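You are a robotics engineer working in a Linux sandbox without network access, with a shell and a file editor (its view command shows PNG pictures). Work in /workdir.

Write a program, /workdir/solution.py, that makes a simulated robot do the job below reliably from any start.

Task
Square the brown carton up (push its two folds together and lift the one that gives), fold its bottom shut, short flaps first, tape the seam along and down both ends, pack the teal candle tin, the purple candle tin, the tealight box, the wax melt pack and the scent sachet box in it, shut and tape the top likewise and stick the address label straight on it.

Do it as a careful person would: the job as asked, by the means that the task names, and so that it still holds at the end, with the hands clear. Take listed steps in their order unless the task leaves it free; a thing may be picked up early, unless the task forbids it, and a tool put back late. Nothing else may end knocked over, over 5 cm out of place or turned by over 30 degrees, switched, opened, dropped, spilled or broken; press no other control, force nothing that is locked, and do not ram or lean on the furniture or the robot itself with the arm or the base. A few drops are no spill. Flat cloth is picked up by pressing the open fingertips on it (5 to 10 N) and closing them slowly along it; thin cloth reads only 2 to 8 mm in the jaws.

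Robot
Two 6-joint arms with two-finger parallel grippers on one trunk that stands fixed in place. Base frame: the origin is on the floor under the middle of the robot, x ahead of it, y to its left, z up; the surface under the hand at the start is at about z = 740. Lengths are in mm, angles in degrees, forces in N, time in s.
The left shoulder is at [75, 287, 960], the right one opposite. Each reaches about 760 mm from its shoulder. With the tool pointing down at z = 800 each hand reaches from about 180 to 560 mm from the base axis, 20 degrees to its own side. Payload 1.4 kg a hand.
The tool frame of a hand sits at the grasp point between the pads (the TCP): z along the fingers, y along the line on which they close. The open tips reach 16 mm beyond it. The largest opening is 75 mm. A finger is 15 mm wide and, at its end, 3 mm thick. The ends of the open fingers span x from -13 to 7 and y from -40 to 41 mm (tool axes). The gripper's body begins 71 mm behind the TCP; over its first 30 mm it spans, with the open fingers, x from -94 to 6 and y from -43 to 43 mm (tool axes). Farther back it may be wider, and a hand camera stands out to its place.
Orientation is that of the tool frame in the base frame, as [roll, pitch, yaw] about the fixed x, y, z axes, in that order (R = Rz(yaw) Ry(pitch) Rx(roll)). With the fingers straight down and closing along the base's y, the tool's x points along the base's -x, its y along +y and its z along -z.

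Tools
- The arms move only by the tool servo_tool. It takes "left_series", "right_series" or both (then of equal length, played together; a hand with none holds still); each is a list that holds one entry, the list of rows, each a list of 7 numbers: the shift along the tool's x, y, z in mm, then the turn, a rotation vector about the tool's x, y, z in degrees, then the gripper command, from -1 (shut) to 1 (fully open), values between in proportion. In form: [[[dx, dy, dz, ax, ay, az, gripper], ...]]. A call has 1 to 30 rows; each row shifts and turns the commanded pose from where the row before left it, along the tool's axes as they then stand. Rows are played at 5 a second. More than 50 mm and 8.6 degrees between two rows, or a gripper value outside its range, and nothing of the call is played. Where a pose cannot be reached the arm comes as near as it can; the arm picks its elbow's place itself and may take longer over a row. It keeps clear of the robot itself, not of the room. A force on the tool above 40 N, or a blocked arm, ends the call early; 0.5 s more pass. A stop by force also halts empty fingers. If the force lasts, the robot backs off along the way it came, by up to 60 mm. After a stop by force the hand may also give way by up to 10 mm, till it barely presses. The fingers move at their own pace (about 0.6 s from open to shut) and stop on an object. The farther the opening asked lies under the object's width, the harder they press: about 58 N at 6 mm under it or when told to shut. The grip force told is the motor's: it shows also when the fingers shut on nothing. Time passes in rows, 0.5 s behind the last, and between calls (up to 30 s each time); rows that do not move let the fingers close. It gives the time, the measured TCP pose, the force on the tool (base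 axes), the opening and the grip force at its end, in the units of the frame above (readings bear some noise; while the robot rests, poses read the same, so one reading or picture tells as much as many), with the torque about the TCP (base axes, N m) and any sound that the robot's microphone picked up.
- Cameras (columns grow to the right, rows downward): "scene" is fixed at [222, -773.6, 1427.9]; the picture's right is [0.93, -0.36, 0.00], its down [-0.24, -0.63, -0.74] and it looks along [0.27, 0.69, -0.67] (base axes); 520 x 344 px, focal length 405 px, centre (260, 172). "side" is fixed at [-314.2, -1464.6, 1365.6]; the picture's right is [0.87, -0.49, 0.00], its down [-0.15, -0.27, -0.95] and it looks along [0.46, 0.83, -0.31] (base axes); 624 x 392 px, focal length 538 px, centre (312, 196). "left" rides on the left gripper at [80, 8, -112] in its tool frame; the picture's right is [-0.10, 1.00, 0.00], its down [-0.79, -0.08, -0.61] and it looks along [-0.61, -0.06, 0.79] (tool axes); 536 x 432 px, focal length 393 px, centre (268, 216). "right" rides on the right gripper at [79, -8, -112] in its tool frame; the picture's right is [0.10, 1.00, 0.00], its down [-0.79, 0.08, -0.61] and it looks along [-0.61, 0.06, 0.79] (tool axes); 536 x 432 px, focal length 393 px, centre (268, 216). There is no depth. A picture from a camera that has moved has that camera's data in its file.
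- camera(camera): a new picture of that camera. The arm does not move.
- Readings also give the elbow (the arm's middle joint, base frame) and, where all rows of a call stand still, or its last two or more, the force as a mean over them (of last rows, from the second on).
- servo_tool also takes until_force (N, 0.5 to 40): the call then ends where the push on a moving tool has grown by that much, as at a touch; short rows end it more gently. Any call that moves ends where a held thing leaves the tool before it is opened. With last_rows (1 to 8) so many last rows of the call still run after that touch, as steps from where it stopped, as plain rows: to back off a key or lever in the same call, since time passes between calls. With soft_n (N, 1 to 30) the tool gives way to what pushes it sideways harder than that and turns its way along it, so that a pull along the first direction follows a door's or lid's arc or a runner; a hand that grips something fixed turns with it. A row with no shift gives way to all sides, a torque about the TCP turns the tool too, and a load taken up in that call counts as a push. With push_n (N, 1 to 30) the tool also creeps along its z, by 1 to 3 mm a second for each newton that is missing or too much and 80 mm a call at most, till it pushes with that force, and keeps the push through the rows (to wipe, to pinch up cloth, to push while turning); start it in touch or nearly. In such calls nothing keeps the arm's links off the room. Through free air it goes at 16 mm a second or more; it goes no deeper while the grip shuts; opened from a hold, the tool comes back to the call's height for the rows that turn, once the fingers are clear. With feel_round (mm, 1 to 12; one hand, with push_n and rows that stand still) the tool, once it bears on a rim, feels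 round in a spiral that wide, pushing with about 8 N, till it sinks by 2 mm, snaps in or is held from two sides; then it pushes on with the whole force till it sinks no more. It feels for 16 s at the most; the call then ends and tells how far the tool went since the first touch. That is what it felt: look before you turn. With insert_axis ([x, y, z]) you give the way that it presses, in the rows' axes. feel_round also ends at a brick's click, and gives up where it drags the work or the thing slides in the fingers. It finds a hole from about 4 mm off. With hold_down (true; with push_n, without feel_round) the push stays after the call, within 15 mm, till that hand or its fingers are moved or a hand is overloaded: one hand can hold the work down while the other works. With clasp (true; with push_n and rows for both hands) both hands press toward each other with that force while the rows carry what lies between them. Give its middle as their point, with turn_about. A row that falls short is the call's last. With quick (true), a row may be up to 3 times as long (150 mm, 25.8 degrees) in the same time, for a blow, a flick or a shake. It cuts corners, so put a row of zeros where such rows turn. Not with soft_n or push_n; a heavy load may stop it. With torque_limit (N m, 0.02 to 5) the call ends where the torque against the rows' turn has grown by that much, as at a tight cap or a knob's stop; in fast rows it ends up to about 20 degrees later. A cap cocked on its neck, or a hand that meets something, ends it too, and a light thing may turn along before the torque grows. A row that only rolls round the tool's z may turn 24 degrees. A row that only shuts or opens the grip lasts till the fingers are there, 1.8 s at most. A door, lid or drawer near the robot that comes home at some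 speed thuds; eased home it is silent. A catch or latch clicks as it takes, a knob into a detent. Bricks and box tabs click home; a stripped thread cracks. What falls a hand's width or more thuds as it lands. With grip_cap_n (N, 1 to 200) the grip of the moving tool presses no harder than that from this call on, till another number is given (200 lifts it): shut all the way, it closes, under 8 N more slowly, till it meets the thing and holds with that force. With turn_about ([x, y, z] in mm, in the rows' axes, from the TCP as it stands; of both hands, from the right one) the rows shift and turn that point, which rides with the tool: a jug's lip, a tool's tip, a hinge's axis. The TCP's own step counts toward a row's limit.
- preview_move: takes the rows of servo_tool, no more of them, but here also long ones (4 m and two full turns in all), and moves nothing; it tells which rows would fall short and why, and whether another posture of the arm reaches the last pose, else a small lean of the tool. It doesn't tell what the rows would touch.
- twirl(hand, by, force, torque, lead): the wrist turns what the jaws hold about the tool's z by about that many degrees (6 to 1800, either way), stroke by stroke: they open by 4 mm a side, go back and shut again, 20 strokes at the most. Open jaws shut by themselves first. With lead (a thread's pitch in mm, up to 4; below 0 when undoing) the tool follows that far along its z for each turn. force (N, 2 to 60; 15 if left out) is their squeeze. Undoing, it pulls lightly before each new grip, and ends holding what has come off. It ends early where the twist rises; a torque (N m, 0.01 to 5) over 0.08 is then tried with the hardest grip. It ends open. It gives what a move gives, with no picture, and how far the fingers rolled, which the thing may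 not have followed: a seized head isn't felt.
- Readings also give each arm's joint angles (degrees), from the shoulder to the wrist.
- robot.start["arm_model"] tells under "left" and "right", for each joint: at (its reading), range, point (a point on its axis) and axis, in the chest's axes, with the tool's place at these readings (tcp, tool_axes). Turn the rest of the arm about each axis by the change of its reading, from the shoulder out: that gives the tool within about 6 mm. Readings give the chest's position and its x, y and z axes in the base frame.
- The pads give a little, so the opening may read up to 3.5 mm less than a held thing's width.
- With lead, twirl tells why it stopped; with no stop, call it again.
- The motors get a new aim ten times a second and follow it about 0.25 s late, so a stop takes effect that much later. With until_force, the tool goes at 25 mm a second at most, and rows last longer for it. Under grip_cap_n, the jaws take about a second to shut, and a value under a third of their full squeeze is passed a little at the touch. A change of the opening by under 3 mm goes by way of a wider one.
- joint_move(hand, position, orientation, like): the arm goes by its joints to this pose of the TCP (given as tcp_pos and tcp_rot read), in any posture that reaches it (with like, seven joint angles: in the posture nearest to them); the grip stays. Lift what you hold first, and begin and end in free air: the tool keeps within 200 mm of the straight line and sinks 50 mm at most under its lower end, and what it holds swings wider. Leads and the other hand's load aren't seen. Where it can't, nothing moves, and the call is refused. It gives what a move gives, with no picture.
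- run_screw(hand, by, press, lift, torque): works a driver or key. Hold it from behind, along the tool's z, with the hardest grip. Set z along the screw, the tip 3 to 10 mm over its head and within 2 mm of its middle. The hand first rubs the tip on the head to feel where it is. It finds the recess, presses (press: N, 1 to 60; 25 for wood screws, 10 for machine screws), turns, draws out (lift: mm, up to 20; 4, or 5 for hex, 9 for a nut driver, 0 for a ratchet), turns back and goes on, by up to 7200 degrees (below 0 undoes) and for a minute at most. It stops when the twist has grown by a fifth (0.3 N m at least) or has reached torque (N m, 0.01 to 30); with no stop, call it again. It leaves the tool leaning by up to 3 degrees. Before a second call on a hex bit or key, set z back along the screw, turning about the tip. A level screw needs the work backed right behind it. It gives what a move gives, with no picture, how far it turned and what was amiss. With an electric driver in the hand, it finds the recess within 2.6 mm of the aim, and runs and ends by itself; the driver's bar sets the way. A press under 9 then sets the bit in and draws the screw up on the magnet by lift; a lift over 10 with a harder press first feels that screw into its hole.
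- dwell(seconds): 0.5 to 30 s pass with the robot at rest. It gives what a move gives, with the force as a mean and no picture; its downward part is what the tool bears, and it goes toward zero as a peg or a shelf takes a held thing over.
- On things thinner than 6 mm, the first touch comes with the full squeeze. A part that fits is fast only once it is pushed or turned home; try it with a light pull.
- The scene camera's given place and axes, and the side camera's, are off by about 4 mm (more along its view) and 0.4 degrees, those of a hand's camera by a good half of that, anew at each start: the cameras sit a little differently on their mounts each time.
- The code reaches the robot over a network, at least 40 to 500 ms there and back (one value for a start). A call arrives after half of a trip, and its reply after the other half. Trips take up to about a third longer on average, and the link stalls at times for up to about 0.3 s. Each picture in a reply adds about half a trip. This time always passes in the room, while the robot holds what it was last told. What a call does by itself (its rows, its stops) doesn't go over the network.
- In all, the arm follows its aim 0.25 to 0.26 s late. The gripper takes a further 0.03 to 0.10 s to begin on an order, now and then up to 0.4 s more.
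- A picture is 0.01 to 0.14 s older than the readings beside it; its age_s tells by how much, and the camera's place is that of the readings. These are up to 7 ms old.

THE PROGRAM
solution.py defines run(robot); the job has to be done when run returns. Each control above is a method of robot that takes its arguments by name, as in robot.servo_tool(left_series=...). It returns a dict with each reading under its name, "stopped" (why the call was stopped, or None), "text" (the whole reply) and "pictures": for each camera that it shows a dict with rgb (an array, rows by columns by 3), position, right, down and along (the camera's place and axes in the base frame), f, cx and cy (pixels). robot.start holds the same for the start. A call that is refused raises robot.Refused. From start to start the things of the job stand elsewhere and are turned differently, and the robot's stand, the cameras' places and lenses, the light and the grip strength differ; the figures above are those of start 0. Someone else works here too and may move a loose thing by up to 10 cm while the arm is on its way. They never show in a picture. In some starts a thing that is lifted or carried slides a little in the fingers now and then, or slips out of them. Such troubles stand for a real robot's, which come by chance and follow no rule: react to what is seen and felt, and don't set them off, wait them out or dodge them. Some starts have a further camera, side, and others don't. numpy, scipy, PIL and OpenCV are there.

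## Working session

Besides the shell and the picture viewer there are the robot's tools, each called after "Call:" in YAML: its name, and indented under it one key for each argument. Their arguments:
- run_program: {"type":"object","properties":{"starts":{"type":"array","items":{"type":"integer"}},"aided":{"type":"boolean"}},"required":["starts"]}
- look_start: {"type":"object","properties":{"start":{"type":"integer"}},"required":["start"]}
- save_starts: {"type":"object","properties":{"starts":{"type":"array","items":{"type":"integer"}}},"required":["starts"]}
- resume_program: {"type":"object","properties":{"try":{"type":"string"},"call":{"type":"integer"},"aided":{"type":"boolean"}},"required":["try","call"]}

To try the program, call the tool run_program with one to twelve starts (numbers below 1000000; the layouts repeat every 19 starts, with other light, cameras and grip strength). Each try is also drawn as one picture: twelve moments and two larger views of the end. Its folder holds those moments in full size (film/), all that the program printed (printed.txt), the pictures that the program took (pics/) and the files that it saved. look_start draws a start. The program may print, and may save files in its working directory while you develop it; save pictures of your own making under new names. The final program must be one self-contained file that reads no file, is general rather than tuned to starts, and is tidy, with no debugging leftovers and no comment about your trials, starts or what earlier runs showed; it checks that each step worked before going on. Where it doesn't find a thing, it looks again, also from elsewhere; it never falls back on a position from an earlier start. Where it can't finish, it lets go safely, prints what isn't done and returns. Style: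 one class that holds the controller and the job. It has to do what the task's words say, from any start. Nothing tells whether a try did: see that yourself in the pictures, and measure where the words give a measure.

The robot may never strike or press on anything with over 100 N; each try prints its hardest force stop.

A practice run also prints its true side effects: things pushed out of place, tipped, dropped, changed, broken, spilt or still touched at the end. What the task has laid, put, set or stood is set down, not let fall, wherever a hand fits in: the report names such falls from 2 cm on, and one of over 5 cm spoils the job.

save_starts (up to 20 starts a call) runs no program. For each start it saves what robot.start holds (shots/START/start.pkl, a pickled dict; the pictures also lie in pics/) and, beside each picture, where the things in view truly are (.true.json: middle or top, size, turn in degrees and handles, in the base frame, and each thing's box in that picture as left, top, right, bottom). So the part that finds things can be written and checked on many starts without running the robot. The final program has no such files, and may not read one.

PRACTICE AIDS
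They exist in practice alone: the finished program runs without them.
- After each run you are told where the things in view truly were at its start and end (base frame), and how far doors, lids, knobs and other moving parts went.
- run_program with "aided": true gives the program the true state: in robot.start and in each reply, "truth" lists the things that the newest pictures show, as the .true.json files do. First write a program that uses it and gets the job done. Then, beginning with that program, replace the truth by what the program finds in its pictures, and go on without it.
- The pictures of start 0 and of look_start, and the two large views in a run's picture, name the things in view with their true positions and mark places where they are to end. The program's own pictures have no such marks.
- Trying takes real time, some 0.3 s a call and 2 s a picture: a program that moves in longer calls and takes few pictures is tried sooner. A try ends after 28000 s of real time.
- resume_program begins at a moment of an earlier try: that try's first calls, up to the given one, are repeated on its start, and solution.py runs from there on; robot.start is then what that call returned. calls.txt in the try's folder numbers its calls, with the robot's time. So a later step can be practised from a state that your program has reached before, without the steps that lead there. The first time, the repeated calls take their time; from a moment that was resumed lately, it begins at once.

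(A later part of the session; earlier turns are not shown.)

```bash
cd /workdir; cat src/c_survey.py src/d_goods.py
```

```text
    # Sight

    def look(self, camera):
        """A new view of a camera: its picture in hue, saturation and brightness, and what the robot hides in it."""
        picture = self.robot.camera(camera=camera)['pictures'][camera]
        view = SimpleNamespace(
            name=camera, focus=picture['f'], centre=vec(picture['cx'], picture['cy']) - 0.5, patches={},
            stated=(vec(*picture['position']), np.array([picture[key] for key in ('right', 'down', 'along')]).T),
            tool=self.reading(camera) if camera in HANDS else None)
        view.camera = true_camera(view, self.error[camera])
        rgb = cv2.GaussianBlur(np.float32(picture['rgb']), (0, 0), 0.7)
        height, width = rgb.shape[:2]
        spots = cast(view, np.stack(np.meshgrid(np.arange(0, width, 4), np.arange(0, height, 4)), -1), TABLE)
        coarse = rgb[::4, ::4]
        table = ((np.abs(spots - (480, -130, TABLE)) < (220, 520, 1)).all(-1) & (np.abs(coarse.max(-1) - 160) < 75)
                 & (coarse.min(-1) > 0.75 * coarse.max(-1)))
        greys = self.grey.setdefault(camera, [])
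        if table.mean() > 0.1 or not greys:
            greys.append(np.median(coarse[table], 0) if table.any() else vec(150, 150, 150))
        view.hsv = cv2.cvtColor(np.float32(rgb / np.median(greys, 0)), cv2.COLOR_RGB2HSV)
        hidden, near = np.zeros((2, height, width), np.uint8)
        for hand in HANDS:
            centres, radii = hull(hand, self.joints(hand), self.width(hand))
            depths = ((centres - view.camera[0]) @ view.camera[1])[:, 2]
            for pixel, depth, radius in zip(np.round(project(view, centres)).astype(int), depths, radii):
                if depth > radius + 15:
                    cv2.circle(near, pixel.tolist(), int(view.focus * (radius + 18) / depth), 1, -1)
                    if radius > 25 and hand != camera:
                        cv2.circle(hidden, pixel.tolist(), int(view.focus * (radius + 8) / depth), 1, -1)
        hidden |= cv2.morphologyEx(near & coloured(view, 'black'), cv2.MORPH_OPEN, np.ones((5, 5)))
        view.clear = ndimage.distance_transform_cdt(np.pad(hidden == 0, 1))[1:-1, 1:-1]
        return view

    def calibrate(self, views):
        """Finds the things, and the errors of arms and cameras that make all views agree on their places."""
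        sights = []
        for name, (colour, parts) in self.shapes.items():
            found = consensus(views, colour, parts, self.behind)
            if found:
                self.places[name] = found[0][1]
                sights += [(view, name, rim(view, colour, placed(parts, place), 5)) for view, place in found]
        self.adjust(views, sights)
        sights = []
        for name, place in self.places.items():
            colour, parts = self.shapes[name]
            for view in views:
                agreed, share = match([view], colour, placed(parts, place))
                if agreed > 0.5 and share > 0.2:
                    sights.append((view, name, rim(view, colour, placed(parts, place), 3)))
        self.adjust(views, sights)

    def adjust(self, views, sights):
        """Refines errors and places so that each (view, thing, rim) fits."""
        values = {**self.error, **self.places}
        ends = np.cumsum([len(value) for value in values.values()])
        spans = {name: slice(end - len(values[name]), end) for name, end in zip(values, ends)}
        known = {}

        def residuals(numbers):
            keys = [(k, *numbers[spans[view.name]], *numbers[spans[name]]) for k, (view, name, _) in enumerate(sights)]
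            for key, (view, name, pixels) in zip(keys, sights):
                if key not in known:
                    view.camera = true_camera(view, numbers[spans[view.name]])
                    known[key] = misfit(view, pixels[::len(pixels) // 40 + 1],
                                        placed(self.shapes[name][1], numbers[spans[name]]))
            return np.concatenate([known[key] for key in keys])

        places = np.concatenate(list(self.places.values()))
        spread = np.concatenate([ARM_SPREAD, ARM_SPREAD, SCENE_SPREAD]) / 10
        numbers = refine(residuals, np.concatenate(list(values.values())), np.concatenate([0 * spread, places]),
                         np.concatenate([spread, np.full(len(places), 20)]), 7)
        for name, span in spans.items():
            (self.error if name in self.error else self.places)[name] = numbers[span]
        for view in views:
            view.camera = true_camera(view, self.error[view.name])

    def peek(self, hand, target, distance=380, stance=(0, 15, 0)):
        """Takes a hand to where its camera sees a point, and looks. The stance's yaw counts from the arm's heading."""
        toward = heading(target - vec(60, 300 * SIDE[hand], 0))

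        def make(yaw, pitch, roll, away):
            rot = tool(toward + yaw, pitch, roll)
            return {hand: (target - rot @ CAMERA - away[..., None] * (rot @ SIGHT), rot)}

        ranges = [(value - span, value, value + span) for value, span in zip((*stance, distance), (50, 35, 35, 130))]
        numbers, mark = self.plan(make, ranges, self.obstacles())
        if mark > 0.4:
            self.gather({hand: spelled(make, numbers)[hand][0]}, self.grip[hand])
        return self.look(hand)

    def park(self, hand):
        self.travel(hand, (vec(90, 570 * SIDE[hand], 980), tool(80 * SIDE[hand])))

    def note(self, name, place):
        """Takes note of where a thing lies."""
        self.places[name] = place = np.array(place, float)
        rot = rz(place[2])
        self.blocks[name] = [block(rot @ (part.min(0) + part.max(0)) / 2 + vec(*place[:2], TABLE), rot,
                                   np.ptp(part, axis=0) / 2) for part in BULK.get(name, self.shapes[name][1])]

    def find_poster(self, views):
        """Finds the poster by the bright edge of its foot."""
        x, y, yaw = np.meshgrid(np.arange(540, 880, 7), np.arange(-450, -60, 20), np.arange(-15, 16, 3))
        rots = rz(yaw.reshape(-1, 1))
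        feet = np.stack([x.ravel(), y.ravel(), np.full(x.size, TABLE)], -1)
        lines = feet[:, None] + np.linspace(-210, 210, 22)[:, None] * rots[..., 1]
        best = brightening(views, lines, 9 * rots[..., 0]).argmax()
        foot, board = feet[best], rots[best, 0] @ ry(18)
        self.behind = foot[0] + 50
        self.blocks['poster'] = [block(foot + board @ vec(75, 0, 130), board, (80, 230, 190))]
        self.blocks['decor'] = [block(foot + vec(200, 0, 0), np.eye(3), (80, 1200, 130)),
                                block(foot + vec(260, 0, 0), np.eye(3), (50, 1200, 600))]

    def find_edges(self, views):
        """Finds the table's front and left edges."""
        spots = np.array([self.places[name][:2] for name in GOODS])
        xs, ys = np.arange(120, spots[:, 0].min() - 20, 4), np.arange(spots[:, 1].max() + 25, 700, 4)
        lines = np.stack(np.meshgrid(xs, np.linspace(-650, 300, 60), TABLE, indexing='ij'), -1)[:, :, 0]
        steps = brightening(views, lines, vec(5, 0, 0))
        self.front = xs[steps > 0.6 * steps.max()].max() if steps.max() > 0 else xs[-1]
        lines = np.stack(np.meshgrid(self.front + np.linspace(20, 500, 40), ys, TABLE), -1)[:, :, 0]
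        steps = np.abs(brightening(views, lines, vec(0, -5, 0)))
        self.left_edge = ys[steps >= 0.6 * steps.max()].min()

    def survey(self):
        """Finds all things and calibrates arms and cameras on them."""
        self.blocks['unknown'] = [block((500, 0, TABLE), np.eye(3), (400, 900, 85)),
                                  block((800, -200, TABLE), np.eye(3), (220, 600, 340))]
        for hand in HANDS:
            self.park(hand)
        views = [self.look('scene')]
        self.find_poster(views)
        seen = {name: consensus(views, *shape, self.behind) for name, shape in self.shapes.items()}
        seen = {name: vec(*found[0][1][:2], TABLE) for name, found in seen.items() if found}
        goods = np.median([seen[name] for name in GOODS if name in seen] + [vec(self.behind - 300, 120, TABLE)], 0)
        middle = seen.get(CARTON, vec(self.behind - 320, -260, TABLE))
        right = seen.get(GUN, vec(self.behind - 250, -570, TABLE))
        between = (goods + middle) / 2
        for hand, looks in (('left', ((goods, (0, 10, 0)), (goods, (75, 0, 0)), (goods, (-70, 5, 0)),
                                      (goods, (20, 20, 35)), (between, (-10, 15, -30)), (between, (30, 30, 0)))),
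                            ('right', ((right, (0, 15, 0)), (middle, (-70, 0, 0)), (middle, (10, 10, 30)),
                                       (between, (70, 5, 0)), (goods, (0, 35, 0)), (between, (-20, 15, -30))))):
            views += [self.peek(hand, target, stance=stance) for target, stance in looks]
            self.park(hand)
        self.calibrate(views)
        self.find_poster(views)
        for name in self.shapes:
            if name not in self.places:
                self.seek(name)
        self.find_edges(views)
        del self.blocks['unknown']
        self.places[CARTON][2] = wrap(self.places[CARTON][2] + 90, 180) - 90
        self.places[LABEL][2] = wrap(self.places[LABEL][2], 180)
        for name, place in self.places.items():
            self.note(name, place)

    def spot(self, name, views):
        """Takes note of a thing if the views show it, be it near its last place or elsewhere."""
        colour, parts = self.shapes[name]
        last = self.places.get(name)
        for guess in ([] if last is None else [last]) + [None]:
            if guess is None:
                found = consensus(views, colour, parts, self.behind)
                if not found:
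                    return False
                guess = found[0][1]
            place = fit(views, colour, lambda place: placed(parts, place), guess, (18, 8, 4))
            agreed, share = match(views, colour, placed(parts, place))
            if agreed > 0.62 and share > 0.25:
                if name != GUN and last is not None:
                    place[2] = last[2] + wrap(place[2] - last[2], 180)
                self.note(name, place)
                return True
        return False

    def approach(self, name, make, ranges, solid, touched, width, cameras=('scene',)):
        """Plans paths at a thing, takes the hands to their beginnings and looks whether it is still there.

        solid and touched are functions that give the blocks. Returns the numbers for make.
        """
        for _ in range(5):
            before = self.places[name]
            numbers, mark = self.plan(make, ranges, solid(), touched(), width)
            if mark < -0.6:
                raise Failed(f'there is no room for the hands at the {name}')
            self.gather({hand: path[0] for hand, path in spelled(make, numbers).items()}, width)
            if name == CARTON and self.holding:
                return numbers
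            if not self.spot(name, [self.look(camera) for camera in cameras]):
                self.seek(name)
            elif np.abs(self.places[name] - before).max() < 15:
                return numbers
        raise Failed(f'the {name} does not stay in its place')

    def seek(self, name):
        """Looks for a thing from one lookout after the other, the nearest to its last place first."""
        last = self.places.get(name, vec(450, -570 if name == GUN else 100))[:2]
        for hand, target in sorted(LOOKOUTS, key=lambda lookout: np.linalg.norm(lookout[1] - last)):
            if self.held[hand] is None:
                view = self.peek(hand, vec(*target, TABLE), 450)
                for free in HANDS:
                    if self.held[free] is None:
                        self.park(free)
                if self.spot(name, [view, self.look('scene')]):
                    return
        raise Failed(f'the {name} is not to be found')

    # The goods

    def free_spot(self, hand, name, near):
        """The point nearest to another at which a hand can put a thing down outside the carton's zone, or None."""
        radius = np.linalg.norm(self.shapes[name][1][0][:, :2], axis=1).max()
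        spots = points(*np.meshgrid(np.arange(self.front + radius + 15, self.behind, 15),
                                    np.arange(-600, self.left_edge - radius - 15, 15)), TABLE + 15).reshape(-1, 3)
        reach = np.linalg.norm(spots[:, :2] - (60, 300 * SIDE[hand]), axis=1)
        spots = spots[(reach > 230) & (reach < 500)]
        room = np.minimum(clearance(spots[:, None], radius, self.obstacles(name, 'table')),
                          np.linalg.norm(spots[:, None, :2] - self.zone, axis=-1).min(1) - radius + 15)
        cost = np.linalg.norm(spots[:, :2] - near, axis=1) + 12 * np.maximum(40 - room, 0)
        return spots[cost.argmin()] - 15 * UP if room[cost.argmin()] > 22 else None

    def carrying(self, hand, name, goal, yaw=None):
        """The maker of the paths, and its ranges, for taking a thing to a point and, if given, a yaw."""
        length, width, height = np.ptp(self.shapes[name][1][0], axis=0)
        lifts = vec(70, 0, 90 if yaw is not None else 0, 0)

        def make(first, second, pitch, offset):
            place = self.places[name]
            if length > width + 1:
                first = place[2] + 180 * np.round((first - place[2]) / 180)
            if yaw is not None:
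                second = yaw + 180 * np.round((second - yaw) / 180)
            at_goal = np.arange(4) > 1
            headings = np.where(at_goal, second, first)
            middles = np.where(at_goal[:, None], goal, vec(*place[:2], TABLE))
            tips = middles + np.outer(max(height - 26, 7) + lifts, UP) + offset[..., None] * rz(headings)[..., 0]
            return {hand: at_tip(tips, tool(headings, pitch))}

        towards = [heading(spot[:2] - (60, 300 * SIDE[hand])) for spot in (self.places[name], goal)]
        play = max((length - width) / 2, 0.1)
        return make, [(toward - 150, toward, toward + 150) for toward in towards] + [(-45, 5, 60), (-play, 0, play)]

    def carry(self, hand, name, goal, yaw=None):
        """Takes one of the goods to a point. Returns whether it got there."""
        size = np.ptp(self.shapes[name][1][0], axis=0)
        make, ranges = self.carrying(hand, name, goal, yaw)
        numbers = self.approach(name, make, ranges, lambda: self.obstacles('table', name),
                                lambda: self.blocks['table'], min(size[1] + 24, OPEN), [hand])
        above, grasp, _, put = spelled(make, numbers)[hand]
        self.settle(hand, above)
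        if self.shift(hand, grasp[0] - above[0], step=20, until_force=15):
            self.shift(hand, 60 * UP)
            return False
        self.set_grip(hand, 0, rest=4, grip_cap_n=30)
        taken = self.pose(hand)
        corners = placed(self.shapes[name][1], self.places[name])[0]
        corners = (corners[::1 if len(corners) == 8 else 3] - taken[0]) @ taken[1]
        self.held[hand] = np.column_stack([corners, np.full(len(corners), 3)])
        del self.blocks[name]
        try:
            if abs(self.width(hand) - size[1]) > 7:
                raise Slipped
            self.shift(hand, 70 * UP, step=25)
            self.settle_over(hand, put, 60)
            self.shift(hand, (taken[0][2] - grasp[0][2] + put[0][2] - self.pose(hand)[0][2] - 2) * UP,
                       step=20, until_force=10)
            turned = heading(self.pose(hand)[1][:, 1]) - heading(taken[1][:, 1])
            self.places[name] = vec(*goal[:2], self.places[name][2] + turned)
            arrived = True
        except Slipped:
            self.places[name] = vec(*self.tip(hand)[:2], self.places[name][2])
            arrived = False
        self.held[hand] = None
        self.set_grip(hand, min(size[1] + 12, OPEN))
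        self.shift(hand, 70 * UP, step=25)
        self.note(name, self.places[name])
        if not self.spot(name, [self.look(hand)]):
            self.seek(name)
        return arrived

    def settle_over(self, hand, pose, height):
        """Takes a hand through free air to exactly this high over a pose."""
        self.travel(hand, (pose[0] + height * UP, pose[1]), step=30)
        self.settle(hand, (pose[0] + height * UP, pose[1]))

    def set_aside(self, name, near):
        """Takes one of the goods to a free spot near a point, with the hand that has more room for it."""
        choices = []
        for hand in HANDS:
            goal = self.free_spot(hand, name, near)
            if goal is not None:
                mark = self.plan(*self.carrying(hand, name, goal), self.obstacles('table', name),
                                 self.blocks['table'], OPEN)[1]
                choices.append((min(mark, 0.5) - np.linalg.norm(goal[:2] - near) / 1000, hand, goal))
        if not choices:
            raise Failed(f'there is no free spot for the {name}')
        _, hand, goal = max(choices, key=lambda choice: choice[0])
        self.carry(hand, name, goal)
        self.park(hand)

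    def clear_zone(self):
        """Takes the goods out of the zone in which the carton is made up."""
        for _ in range(10):
            gaps = {name: np.linalg.norm(self.zone - self.places[name][:2], axis=1).min()
                    - np.linalg.norm(self.shapes[name][1][0][:, :2], axis=1).max() for name in GOODS}
            name = min(gaps, key=gaps.get)
            if gaps[name] > 5:
                return
            self.set_aside(name, self.places[name][:2])
        raise Failed('the table could not be cleared for the carton')
```

```bash
cd /workdir; cat src/e_square.py
```

```text
    # Making the carton up

    def free_place(self, name, needs, places):
        """The place nearest to the first one at which these points stay on the table and clear of what has to stay."""
        spots = within(places.T[..., None], *needs)
        room = clearance(spots, 0, self.obstacles('table', name, *GOODS))
        overhang = self.front - np.where(needs[2] < 20, spots[..., 0], 999).min(1)
        cost = np.linalg.norm((places - places[0]) * (1, 1, 3), axis=1)
        return places[(cost + 12 * np.maximum(25 - room, 0) + 4 * np.maximum(overhang, 0)).argmin()]

    def lay_out(self):
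        """Chooses the places for squaring the carton and for all that follows, and the zone that they take up."""
        turning = np.hstack([area((-100, 100), (-75, 140), 10), area((-150, 150), (-100, 60), 40)])
        taping = np.hstack([area((-220, -110), (-32, 32), 50), area((110, 200), (-32, 32), 40)])
        places = grid((max(410, self.front + 110), -125, 0), [(395, 460), (-230, -110), (-1, 1)])
        places[:, 2] += -56 + 0.11 * (places[:, 1] + 110)
        self.work = self.free_place(CARTON, np.hstack([turning, taping]), places)
        squaring = np.hstack([area((-181, 181), (-60, 125), 10), area((-310, 280), (-15, 95), 22)])
        wrist = area((-400, -310), (0, 85), 55)
        flat = self.places[CARTON]
        self.flat = self.free_place(CARTON, np.hstack([squaring, wrist]),
                                    grid((self.front + 100, -215, -85), [(335, 425), (-260, -180), (-92, -66)]))
        swept = [within(self.work, *turning), within(self.flat, *squaring),
                 within(self.places[GUN], *area((-170, 130), (-70, 60), 0))]
        swept += [within(flat + share * (self.flat - flat), *area((-181, 181), (-125, 125), 0)) for share in (0, 0.5, 1)]
        self.zone = np.vstack(swept)[:, :2]

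    def reshape(self, across, top, long=90):
        """Takes note of the carton's shape: its span, the height of its walls and how far flaps on them are folded."""
        self.top = top
        corners = [prism(2 * HALF_LONG, across, 0, top),
                   prism(2 * HALF_LONG, across - 2 * FLAP * sin(long), top, top + FLAP * cos(long))]
        self.shapes[CARTON] = 'brown', [np.vstack(corners[:1 + (long < 90)])]
        self.note(CARTON, self.places[CARTON])

    def on_carton(self, along, across, height):
        """A point given along the seam, across it and above the carton's upper creases."""
        return within(self.places[CARTON], along, across, self.top + height)

    def locate_carton(self):
        """Finds the carton with the scene camera and a hand's camera."""
        middle = within(self.places[CARTON], 0, 0, self.shapes[CARTON][1][0][:, 2].mean())
        views = [self.look('scene'), self.peek('left', middle, 480)]
        if not self.spot(CARTON, views):
            self.seek(CARTON)
        return views

    def feel_table(self, poses):
        """Lowers both hands to these poses and on to the table. Returns how much higher they meet it."""
        self.play({hand: [shifted(pose, 9 * UP)] for hand, pose in poses.items()}, step=15)
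        met = self.feel(dict.fromkeys(HANDS, -3 * UP), 8, 2)
        return {hand: (met[hand] - tip_of(pose))[2] if met else 0.0 for hand, pose in poses.items()}

    def shove(self, goal, clasp, spans=(0, 0)):
        """Clasps the carton at its ends and takes it to a place. Returns whether it was between the hands.

        clasp is a point on the ends: across the carton and over the table. With spans, which tell how far it
        spans across before and after, it is tipped over its far edge on the way.
        """
        flat = clasp[1] < 10
        half = FLAT_LONG / 2 if flat else HALF_LONG
        angles = vec(0, 0, 0, 15, 30, 45, 57, 68, 79, 90, 90, 90)
        shares = np.minimum(angles / (0.7 * heading(vec(clasp[1], spans[0] / 2 - clasp[0])) if spans[0] else 79), 1)
        out = half + (vec(22, 22, *[3] * 8, 12, 20) if flat else vec(40, 20, *[3] * 8, 30, 45))
        rise = vec(70, 0, 0, 0, 0, 0, -1, -2, -3, -3, 0, 60) if spans[0] else vec(70, 0, 0, *[4] * 6, 1, 1, 60)
        angles *= spans[0] > 0

        def places():
            return self.places[CARTON][:, None] + np.outer(goal - self.places[CARTON], shares)

        def make(aside, *stances):
            near = clasp[0] + aside - spans[0] / 2
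            across = near * cos(angles) + clasp[1] * sin(angles) + spans[0] / 2 - shares * sum(spans) / 2
            across += 5 * (angles == 90)
            height = clasp[1] * cos(angles) - near * sin(angles) + rise
            return {hand: at_tip(within(places(), -SIDE[hand] * out, across, height),
                                 rz(places()[2] + 90) @ rx(-SIDE[hand] * stances[3 * k])
                                 @ tool(*stances[3 * k + 1:3 * k + 3])) for k, hand in enumerate(HANDS)}

        def touched():
            return [block(within(places(), 0, 0, 0), rz(places()[2]), (half, 150, 0 if flat else 300)),
                    *self.blocks['table']]

        ranges = ([(-110, 0, 60)] + [(0, 10, 25), (-20, 0, 20), (-5, 0, 45)] * 2 if flat else
                  [(-1, 0, 1)] + [(30, 38, 65), (-30, 0, 30), (-20, 0, 35)] * 2)
        numbers = self.approach(CARTON, make, ranges, lambda: self.obstacles('table', CARTON), touched, 0)
        paths = spelled(make, numbers)
        along = rz(places()[2])[..., 0]
        levels = self.feel_table({hand: paths[hand][1] for hand in HANDS}) if flat else dict.fromkeys(HANDS, 0.0)
        self.log('levels', __import__('dev').f1(levels.values()))
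        paths = {hand: [shifted(pose, (levels[hand] + 1.5) * UP) for pose in paths[hand]] for hand in HANDS}
        self.play({hand: [shifted(paths[hand][1], 7 * UP), paths[hand][1]] for hand in HANDS}, step=15)
        met = self.feel({hand: 5 * SIDE[hand] * along[0] for hand in HANDS}, 8, 3.5)
        if not met:
            self.play({hand: paths[hand][1::-1] for hand in HANDS}, step=15)
            return False
        offsets = {hand: (met[hand] - tip_of(paths[hand][2])) @ along[0] for hand in HANDS}
        self.log('met', __import__('dev').f1(offsets.values()))
        spare = (offsets['right'] - offsets['left']) / 2
        aims = {}
        for hand in HANDS:
            shifts = offsets[hand] * (1 - shares) - SIDE[hand] * spare * shares
            paths[hand] = [shifted(pose, shift * way) for pose, shift, way in zip(paths[hand], shifts, along)]
            aims[hand] = [pushing(hand, pose, SIDE[hand] * 5.0 * way + 0.4 * UP)
                          for pose, way in zip(paths[hand], along)]
        self.play({hand: aims[hand][2:3] for hand in HANDS}, step=15)
        span = self.span()
        self.log('clasped', round(self.span() - 2 * half, 1))
        self.play({hand: aims[hand][3:10] for hand in HANDS}, step=12)
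        self.log('shoved', round(self.span() - 2 * half, 1))
        clasped = self.span() > span - 8
        self.play({hand: paths[hand][9:] for hand in HANDS}, step=15)
        self.log('released')
        self.note(CARTON, goal)
        return clasped

    def span(self):
        return np.linalg.norm(self.tip('left') - self.tip('right'))

    def squeeze(self, left, right, force, down=2.0):
        """Pushes the fingertips toward each other from these poses, the left ones also down on the table."""
        line = tip_of(right) - tip_of(left)
        line *= force / np.linalg.norm(line)
        return self.play({'left': [pushing('left', left, line - down * UP)],
                          'right': [pushing('right', right, -line)]}, step=12)

    def square(self, hardest):
        """Pushes the flat carton's folds together, lifts the right one and leads it over till the walls stay square.

        The fingertips meet the folds with their edges, which lets the folds turn. Returns whether the carton opened.
        """
        walls = vec(0, 0, 20, 30, 45, 60, 70, 80, 90, 100, 105, 112, 115, 125, 135, 145, 120, 100, 80)
        rolls = {'left': np.interp(walls, (45, 100, 112), (-28, -45, -58)),
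                 'right': np.interp(walls, (15, 50, 80, 100, 112), (33, 5, 0, -15, -35))}
        rolls['left'][12:] = -30
        rolls['right'][12:] = -35
        beyond = np.interp(walls, (15, 50, 80, 100, 105), (0, 7, 7, 14, 20))
        beyond[12:] = 15
        left = np.array([[-196, 70], [-196, 2]] + [[-186, 3]] * 10 + [[-300, 90]] * 7)
        right = np.stack([29 + 150 * cos(walls), 7 + 150 * sin(walls)], -1)
        right[:2] = (198, 70), (198, 2)
        ends = np.zeros(2)

        def make(*stances):
            place = self.places[CARTON]
            paths = {}
            for k, (hand, tips) in enumerate((('left', left), ('right', right))):
                rot = rz(place[2] + 90) @ rx(rolls[hand]) @ tool(*stances[2 * k:2 * k + 2])
                tips = within(place, tips[:, 0] + ends[k], 0, tips[:, 1])
                paths[hand] = at_tip(tips + (hand == 'right') * beyond[:, None] * rot[..., 2], rot)
            return paths

        numbers = self.approach(CARTON, make, [(-12, 0, 12), (-5, 0, 30)] * 2, lambda: self.obstacles('table', CARTON),
                                lambda: self.blocks['table'], 0)
        paths = spelled(make, numbers)
        place = self.places[CARTON]
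        along = rz(place[2])[:, 0]
        levels = self.feel_table({hand: paths[hand][1] for hand in HANDS})
        self.log('levels', __import__('dev').f1(levels.values()))
        stop = shifted(paths['left'][1], levels['left'] * UP)
        fold = shifted(paths['right'][1], (levels['right'] + 4) * UP)
        self.move('left', pushing('left', stop, -3 * UP))
        self.move('right', shifted(fold, 6 * UP), fold)
        met = self.feel({'right': -5 * along}, 12, 5)
        if not met:
            self.play({hand: paths[hand][1::-1] for hand in HANDS}, step=15)
            return False
        met = met['right']
        self.log('met', met)
        ends[:] = (self.tip('left') - within(place, -184, 0, 0)) @ along, (met - within(place, 184, 0, 0)) @ along
        fold = shifted(fold, (met - tip_of(fold)) @ along * along)
        self.settle('right', shifted(fold, 7 * along))
        self.move('right', shifted(fold, -2 * along))
        lifted = shifted(fold, 25 * UP)
        for pose, force in ((fold, 4), (fold, 7), (lifted, 7), *((lifted, f) for f in range(10, hardest, 3)), (lifted, 12)):
            self.squeeze(stop, pose, force)
            self.log('squeeze', force, round(self.span(), 1))
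        shut = self.span()
        paths = spelled(make, numbers)
        for k in range(2, 10):
            self.squeeze(paths['left'][k], paths['right'][k], np.interp(walls[k], (20, 45, 70), (13, 9, 5)), 3)
            self.log('arc', walls[k], round(self.span(), 1))
            if walls[k] == 45 and self.span() > shut - 12:
                self.squeeze(stop, fold, 4)
                self.play({hand: paths[hand][1::-1] for hand in HANDS}, step=15)
                return False
        for k in (10, 11):
            self.play({'left': [paths['left'][k]], 'right': [pushing('right', paths['right'][k], -2 * along - 2.5 * UP)]},
                      step=12)
            self.log('over')
        pos, rot = paths['left'][11]
        self.play({'left': [(pos - 52 * along + 15 * UP, rot), paths['left'][12]],
                   'right': [pushing('right', paths['right'][k], -along - 4 * UP) for k in (11, 12)]}, step=20)
        self.log('over')
        self.move('right', *[pushing('right', pose, -3 * UP) for pose in paths['right'][13:16]], step=10)
        self.log('over')
        self.wait(2)
        self.move('right', *paths['right'][16:], step=12)
        self.shift('right', 40 * UP + 30 * along)
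        self.log('squared')
        self.places[CARTON] = vec(*within(place, ends[0] - 76, 0, 0)[:2], place[2])
        self.reshape(WALL + 2 * FLAP, 2 * HALF_WIDE)
        return True
```

```bash
cd /workdir; cat src/f_carton.py; cat aid.py; cat solution.py; cat tools/logs.sh tools/build.sh
```

```text
    # Flaps

    def folding(self, short, starts, ends, radii, asides):
        """Takes the free hands to two opposite flaps. Returns their paths for folding them and for letting them go.

        For the left and the right flap there are the angles from and to which it goes and the finger's distance
        from its crease. asides is the range for where along the creases the fingers push.
        """
        shares = np.concatenate([[0, 0], np.linspace(0, 1, 9), [0.8, 0.62, 0.45]])
        gaps = vec(35, 20, *[4] * 10, 12, 30)
        angles = np.array([start + (end - start) * shares for start, end in zip(starts, ends)])

        def make(aside, *stances):
            paths = {}
            for k, hand in enumerate(HANDS):
                outward = rz(self.places[CARTON][2] + 90 * short + 90 * SIDE[hand])
                flap = outward @ ry(-angles[k])
                hinge = self.on_carton(0, 0, -4 * short) + outward[:, 0] * (HALF_LONG if short else HALF_WIDE)
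                tips = hinge + radii[k] * flap[..., 2] + gaps[:, None] * flap[..., 0]
                tips[0] += (100 - radii[k]) * UP
                lean = outward @ ry(stances[6 + k] * (0.5 - shares) * (ends[k] > starts[k])) @ outward.T
                paths[hand] = at_tip(tips + SIDE[hand] * aside[..., None] * outward[:, 1],
                                     lean @ tool(*stances[3 * k:3 * k + 3]))
            return {hand: path for hand, path in paths.items() if hand not in self.holding}

        def touched():
            return standing_blocks(self.places[CARTON], self.top,
                                   *((tuple(angles), 0) if short else (90, tuple(angles[::-1]))))

        self.blocks[CARTON] = standing_blocks(self.places[CARTON], self.top,
                                              *((starts, 0) if short else (90, starts[::-1])))
        return spelled(make, self.approach(CARTON, make, [asides] + STANCES + [(-20, 0, 50)] * 2,
                                           lambda: self.obstacles(CARTON), touched, 0))

    def fold(self, paths):
        """Folds flaps along their paths; a hand that holds the carton keeps it in its place."""
        still = {hand: [self.pose(hand)] * 8 for hand in self.holding}
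        self.play({hand: path[1:3] for hand, path in paths.items()}, step=15)
        lag = self.follow({**still, **{hand: path[3:11] for hand, path in paths.items()}}, 14)
        self.log('held', round(lag))

    def keep_down(self, hand, path, force):
        """Presses on a folded flap, which also keeps the carton from sliding."""
        self.move(hand, pushing(hand, path[10], -force * UP), step=5)
        self.holding.add(hand)

    def let_go(self, paths):
        self.play({hand: path[10:] for hand, path in paths.items()}, step=10)
        self.holding -= set(paths)
        self.log('let go')

    def shut_short_flaps(self, packed):
        """Folds the short flaps far in and holds them for a while, so that they spring back to level.

        The goods stop the left one too early for that. Returns the paths of the hand that stays on it.
        """
        paths = self.folding(True, (0, 0), (135 if packed else 155, 155), (48, 48),
                             (-45, -40, -35) if packed else (-45, 0, 45))
        self.fold(paths)
        self.wait(15)
        if not packed:
            return self.let_go(paths)
        self.keep_down('left', paths['left'], 12)
        self.let_go({'right': paths.pop('right')})
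        return paths

    def shut_long_flaps(self, pinning):
        """Folds the near and then the far long flap, while the other hand holds the carton. They spring half open."""
        near = self.folding(False, (0, 0), (0, 90), (42, 62), (-45, 0, 45))
        self.fold(near)
        self.keep_down('right', near['right'], 13)
        self.let_go(pinning or {'left': near['left']})
        far = self.folding(False, (0, 90), (90, 90), (60, 60), (0, 55, 75))
        self.fold(far)
        self.wait(8)
        self.let_go({**near, **far})
        self.reshape(2 * HALF_WIDE, self.top, 50)

    # The tape gun

    def gun_pose(self, place, mount, height=0):
        """The pose in which a hand holds the gun that lies at a place.

        The mount tells where on the handle the hand grips, and its yaw and pitch against the gun.
        """
        along, yaw, pitch = mount
        return within(place, along, GUN_GRIP[1], GUN_HEIGHT + height), tool(place[2] + yaw, pitch)

    def take_gun(self, mounts, goal=None):
        """Takes the gun with a mount from these ranges, so that it can be laid down at the goal."""
        def make(*mount):
            places = np.repeat([self.places[GUN], self.places[GUN] if goal is None else goal], 2, 0).T
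            return {'right': self.gun_pose(places, mount, vec(70, 0, 0, 60))}

        self.mount = self.approach(GUN, make, mounts, lambda: self.obstacles('table', GUN),
                                   lambda: self.blocks['table'], 52, ['right'])
        self.settle('right', self.gun_pose(self.places[GUN], self.mount, 50))
        self.move('right', self.gun_pose(self.places[GUN], self.mount), step=15)
        self.set_grip('right', 0, rest=2, grip_cap_n=200)
        self.log('gun', self.width('right'))
        grip, rot = vec(self.mount[0], *GUN_GRIP[1:]), tool(*self.mount[1:])
        self.held['right'] = np.column_stack([(GUN_BALLS[:, :3] - grip) @ rot, GUN_BALLS[:, 3]])
        self.weight['right'] = (GUN_CENTRE - grip) @ rot
        del self.blocks[GUN]
        self.shift('right', 30 * UP, step=15)

    def lay_gun(self, place):
        """Lays the gun down at a place."""
        down = self.gun_pose(place, self.mount)
        self.settle_over('right', down, 30)
        self.move('right', down, step=10)
        self.held['right'] = self.weight['right'] = None
        self.move('right', down)
        self.set_grip('right', 52)
        self.shift('right', 70 * UP, step=20)
        self.note(GUN, place)

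    def move_gun(self, goal):
        self.take_gun([(-125, -42, -41), (-1, 0, 1), (-10, 5, 52)], goal)
        self.lay_gun(goal)

    def ready_gun(self):
        """Lays the gun so that the hand can take it in the grip that tapes."""
        places = grid((max(400, self.front + 70), -600, 34), [(350, 430), (-640, -570), (28, 40)])
        self.move_gun(self.free_place(GUN, area((-160, 165), (-70, 65), 25), places))

    def taping(self, along, height, lean, push=0, press=0):
        """The aim that has the gun's roller at this point of the seam, where it exerts these forces."""
        yaw = self.places[CARTON][2]
        rot = gun_rotation(yaw, lean) @ tool(*self.mount[1:])
        roller = self.on_carton(along, 0, height)
        pose = roller - rot @ self.roller, rot
        return loaded('right', pose, (roller, rz(yaw) @ vec(push, 0, -press))) if push or press else pose

    def align_roller(self):
        """Finds with the left camera where the roller truly is, by the tape that runs round it."""
        self.roller = (ROLLER - GUN_GRIP) @ tool(*self.mount[1:])
        self.travel('right', self.taping(150, 25, 0))
        for _ in range(3):
            self.settle('right', self.taping(145, 20, 0))
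            view = self.look('left')
            pos, rot = self.pose('right')
            spots = points(*np.meshgrid(np.arange(-35, 6, 5), -12, np.arange(-70, 71), indexing='ij'))[:, 0]
            spots = pos + (self.roller + spots @ tool(*self.mount[1:])) @ rot.T
            taped = np.nan_to_num(sample(view, coloured(view, 'tape'), spots), nan=0.4).mean(0)
            marks = np.convolve(taped, [-1] * 10 + [1] * 48 + [-1] * 10, 'same')
            off = marks.argmax() - 70.5
            self.log('roller', off, marks.max().round(1))
            if marks.max() < 15:
                raise Slipped
            self.roller += vec(0, 0, off) @ tool(*self.mount[1:])
            if abs(off) < 4:
                return

    def roll(self, rows):
        """Leads the roller along rows of TAPING and steers it back to the seam after each."""
        across = rz(self.places[CARTON][2])[:, 1]
        for row in rows:
            if self.move('right', self.taping(*row), step=8):
                raise Failed('the tape gun was stopped')
            pos, rot = self.pose('right')
            off = (self.on_carton(0, 0, 0) - pos - rot @ self.roller) @ across
            self.sag['right'] += 0.6 * np.clip(off, -6, 6) * across
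            self.log('roll', row.round(), off.round(1), ((pos + rot @ self.roller - self.on_carton(0, 0, 0)) @ rz(self.places[CARTON][2])).round())
            if 'snap' in self.state.get('heard', ''):
                return True
        return False

    def hold_flaps(self):
        """Presses both long flaps down with the left hand's open fingers."""
        def make(pitch, along):
            return {'left': at_tip(self.on_carton(along, 0, vec(75, 20, 3)), tool(self.places[CARTON][2], pitch))}

        numbers = self.approach(CARTON, make, [(37, 40, 43), (-65, -60, -50)], lambda: self.obstacles(CARTON),
                                lambda: [], OPEN, ['left'])
        above, low, down = spelled(make, numbers)['left']
        self.settle('left', above)
        self.move('left', low, step=10)
        self.set_grip('left', 50)
        self.move('left', pushing('left', down, -6 * UP), pushing('left', down, -14 * UP), step=5)
        self.holding.add('left')
        self.reshape(2 * HALF_WIDE, self.top)
        self.spot(CARTON, [self.look('left')])
        self.log('down')
        return down

    def hold_aside(self, down):
        """Takes the left hand out of the gun's way, to press on the carton beside the seam."""
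        path = [self.taping(*row[:3]) for row in filled(TAPING[6:] + CUTTING, 2)]

        def make(along, *stance):
            pos, rot = at_tip(self.on_carton(along, 60, 3 + np.zeros(len(path))), tool(*stance))
            return {'left': (pos, rot), 'right': tuple(np.array(parts) + 0 * like for parts, like
                                                       in zip(zip(*path), (pos, rot)))}

        numbers, _ = self.plan(make, [(-85, -40, 50), (-110, -45, 30), (0, 25, 60), (-60, -25, 10)],
                               self.obstacles(CARTON), self.blocks[CARTON], 0)
        aside = spelled(make, numbers)['left'][0]
        back = -rz(self.places[CARTON][2])[:, 0]
        self.move('left', down, shifted(down, 22 * UP + 5 * back), shifted(down, 42 * UP + 30 * back), step=10)
        self.gather({'left': shifted(aside, 30 * UP)})
        self.move('left', aside, pushing('left', aside, -14 * UP), step=8)
        return aside

    def tape(self):
        """Tapes the seam: up the near end, along the top and down the far end, where the blade cuts the tape."""
        down = self.hold_flaps()
        self.take_gun([(-43, -42, -41), (179, 180, 181), (-16, -15, -14)])
        self.align_roller()
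        self.settle('right', self.taping(145, -55, 0), step=15)
        self.roll(filled(TAPING[:7], 2))
        self.cam('left')
        self.holding.add('right')
        aside = self.hold_aside(down)
        self.holding.remove('right')
        self.roll(filled(TAPING[6:], 2)[1:])
        self.cam('scene')
        self.roll(filled(TAPING[-1:] + CUTTING, 8)[1:])
        self.move('right', self.taping(-170, -55, 25), self.taping(-180, 30, 35), step=12)
        self.move('left', aside, shifted(aside, 50 * UP), step=15)
        self.holding.clear()
        self.log('taped')
        self.park('left')
        self.lay_gun(self.places[GUN])
"development wrapper: truth, logging, saved state"
import sys,os,builtins,pickle,traceback,time
sys.path.insert(0,'/workdir')
from packer import *
import packer,dev
from dev import f0,f1,ypr
np.set_printoptions(precision=1,suppress=True,linewidth=170)
print=dev.print
def draw(v,sets,colour=(0,255,0)):
    im=v.rgb[:,:,::-1].copy(); im[v.clear==0]//=2
    for parts in sets:
        for part in parts:
            if ((part-v.camera[0])@v.camera[1])[:,2].min()>10: cv2.polylines(im,[cv2.convexHull(np.int32(np.round(project(v,part)*16)))],True,colour,1,cv2.LINE_AA,4)
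    return im[::-1,::-1].copy() if v.name in HANDS else im
class Aid(Packer):
    def __init__(s,robot):
        s.T={}; s.calls=0; s.views=[]; s.last=[]
        class R:
            start=robot.start; Refused=robot.Refused
            def __getattr__(_,k):
                def f(**kw):
                    r=getattr(robot,k)(**kw); s.calls+=1; s.keep(r)
                    if k=='camera': s.pic=r['pictures'][kw['camera']]
                    if r.get('stopped'): print('  STOP',s.calls,r['stopped'])
                    for kk,v in r.items():
                        if 'out of reach' in kk: print('  !!',s.calls,kk[:5],v)
                        if 'heard' in kk and 'rip' not in v: print('  sound',s.calls,v)
                    return r
                return f
        super().__init__(R()); s.keep(robot.start)
    def keep(s,r):
        if r.get('truth'):
            s.last=r['truth']
            for t in r['truth']:
                n=t['name']
                if n=='candle tin':
                    d=[(np.linalg.norm(np.subtract(s.T[k]['centre'],t['centre']))+abs(wrap(s.T[k]['yaw']-t['yaw']))*.2 if k in s.T else 45,k) for k in('tin0','tin1')]; n=min(d)[1]
                s.T[n]=t
    def cam(s,c):
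        try: return s.robot.camera(camera=c)
        except s.robot.Refused: pass
    def look(s,c):
        v=super().look(c); v.rgb=s.pic['rgb']; v.call=s.calls; s.views.append(v); return v
    def dump(s,tag):
        "pickles the views taken since the last dump"
        for v in s.views: v.patches={}
        pickle.dump((s.views,s.fields()),open(f'{tag}.views','wb')); s.views=[]
    def fields(s): return {k:v for k,v in s.__dict__.items() if k not in('robot','views','pic')}
    def save(s,tag):
        pickle.dump(s.fields(),open(f'{tag}.state','wb')); print('#####',tag,'call',s.calls,'t',s.state['time_s'])
    def load(s,path): s.__dict__.update(pickle.load(open('/workdir/runs/'+path+'.state','rb')))
    def tr(s):
        o=[]
        W={t['name'].split()[2]:t for t in s.last if t['name'].endswith(' wall')}
        if VERB[0] and W and not any(t['name']=='brown carton' for t in s.last):
            n,t=list(W.items())[0]; o.append(f"{n}{f0(t['centre'])}a{np.degrees(np.arcsin(abs(t['axis'][2]))):.0f}")
        for t in s.last:
            n=t['name']
            if n=='brown carton': o.append(f"C{f0(t['centre'])}y{t['yaw']:.0f}t{t['tilt']}")
            elif n=='red tape gun' and t['centre'][2]>775: o.append(f"G{f0(t['centre'])}t{t['tilt']}")
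            elif 'moves' in t and 'carton' in n and abs(t['now'])>3: o.append(''.join(w[0] for w in n.replace('back','k').split()[2:])+f"={t['now']:.0f}")
        return ' '.join(sorted(o))
    def log(s,tag,*a):
        print(s.calls,tag,*a,*[h[0].upper()+f0(s.tip(h))+f0(s.force(h)) for h in HANDS if abs(s.tip(h)[1])<540 or s.tip(h)[0]>130],s.tr())
def main(f):
    def run(robot):
        try: f(robot)
        except Exception: print(traceback.format_exc(limit=-2)); builtins.print('EXC')
    return run
def why(p,hand,path,solid,touched=(),width=0,other=None):
    q=inverse(hand,(np.array([x[0] for x in path]),np.array([x[1] for x in path]))); c,r=p.hull(hand,q,width)
    o=[f'{hand} slack {slack(q).min():.0f}@{slack(q).argmin()} q{q[slack(q).argmin()].round()}']
    names={id(b):n for n,B in p.blocks.items() for b in B}
    for nm,B,k0 in (('solid',solid,0),('touched',touched,len(r)-BEHIND)):
        if not len(B) or np.isnan(q).any(): continue
        D=np.array([[clearance(c[:,k:k+1],r[k:k+1],[b]) for k in range(k0,len(r))] for b in B]); i=np.unravel_index(D.argmin(),D.shape)
        o.append(f'{nm} {D.min():.0f} {names.get(id(B[i[0]]),i[0])} ball {i[1]+k0-len(r)} moment {i[2]}')
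    q2=p.joints(OTHER[hand])[None] if other is None else inverse(OTHER[hand],(np.array([x[0] for x in other]),np.array([x[1] for x in other])))
    g=spacing((c,r),p.hull(OTHER[hand],q2,None if other is None else width)); o.append(f'gap {g.min():.0f}@{g.argmin()}')
    return '; '.join(o)
def _plan(s,make,ranges,solid,touched=(),width=None,*a,**k):
    t=time.process_time(); x,mark=Packer.plan(s,make,ranges,solid,touched,width,*a,**k); who=make.__qualname__.split('.')[1]
    if who not in('peek','carrying') or mark<0.6: print(s.calls,'plan',who,f'{mark:.2f}',x.round(),f'{time.process_time()-t:.1f}s')
    if mark<0.4:
        paths=spelled(make,x)
        for h in paths: print('    why',why(s,h,paths[h],solid,touched,width,paths.get(OTHER[h])))
    return x,mark
Aid.plan=_plan
def _spot(s,name,views):
    b=s.places.get(name); ok=Packer.spot(s,name,views); c,parts=s.shapes[name]
    if ok:
        pl=s.places[name]; a,sh=match(views,c,placed(parts,pl))
        print(s.calls,'spot',name,f0(pl),'moved',None if b is None else f0(pl-b),f'{a:.2f} {sh:.2f}','err',s.err(name))
    else: print(s.calls,'spot',name,'FAILED')
    for v in views:
        if hasattr(v,'rgb'): cv2.imwrite(f'v{v.call:03d}_{v.name}.jpg',draw(v,[placed(parts,s.places[name])] if name in s.places else []))
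    return ok
Aid.spot=_spot
def _err(s,name):
    pl=s.places[name]
    if 'tin' in name: T=[t for k,t in s.T.items() if k.startswith('tin')]; t=min(T,key=lambda t:np.linalg.norm(t['centre'][:2]-pl[:2])) if T else None
    else: t=s.T.get({CARTON:'brown carton',GUN:'red tape gun',LABEL:'address label'}.get(name,name))
    if t is None: return None
    c=vec(*t['centre']); y=t['yaw']+90*(name==LABEL)
    if name==CARTON:
        if s.shapes[name][1][0][:,2].max()<20:
            if t not in s.last: return '?'
            c=c+rz(y)@vec(78.5,-2,0)
        else:
            W={t['name'].split()[2]:t for t in s.last if t['name'].endswith(' wall')}
            if 'left' in W and 'right' in W: a,b=(vec(*W[k]['centre']) for k in('left','right')); c=(a+b)/2; y=heading(b-a)
            elif 'back' in W and t in s.last: c=(c+W['back']['centre'])/2
            else: return '?'
    return f0([*(pl[:2]-c[:2]),0 if 'tin' in name else wrap(pl[2]-y,180)])
Aid.err=_err
def resume(robot,path):
    r=robot.dwell(seconds=0.5); robot.start.update(r); p=Aid(robot); st=p.state; p.load(path); p.state=st; p.calls+=1; p.aim={h:true_pose(h,p.command[h],p.error[h]) for h in HANDS} if 'aim' not in pickle.load(open('/workdir/runs/'+path+'.state','rb')) else p.aim; return p
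VERB=[0]
def _play(s,paths,*a,**k):
    if VERB[0]==2 and len(paths)==2 and len(paths['left'])>3:
        for goals in zip(*paths.values()):
            r=_play(s,{h:[g] for h,g in zip(paths,goals)},*a,**k)
        return r
    r=Packer.play(s,paths,*a,**k)
    if VERB[0]: print('   ',s.calls,*[h[0].upper()+f0(s.tip(h))+'lag'+f1(s.lag(h))+f0(s.force(h)) for h in paths],s.tr())
    return r
Aid.play=_play
import sys; sys.path.insert(0,'/workdir')
from aid import *
@main
def run(robot):
    p=resume(robot,'043_start17/squared'); p.work=vec(458,-125,-57.6)
    print(p.shove(p.work,(-35,35),(253,153))); p.reshape(2*HALF_WIDE,177,0); p.log('end')
    p.shut_short_flaps(False); p.shut_long_flaps(None); p.save('shut')
    p.ready_gun(); p.log('ready',p.places[GUN],p.err(GUN)); p.save('ready')
    p.tape(); p.cam('scene'); p.cam('side'); p.save('taped')
#!/bin/bash
# usage: logs.sh run [grep -v pattern] [width]
for d in /workdir/runs/$1_*; do echo "== $(basename $d)"; grep -v -E "${2:-^$}" $d/log.txt | cut -c1-${3:-170}; done
#!/bin/bash
cd /workdir; cat src/[a-y]_*.py > packer.py
```

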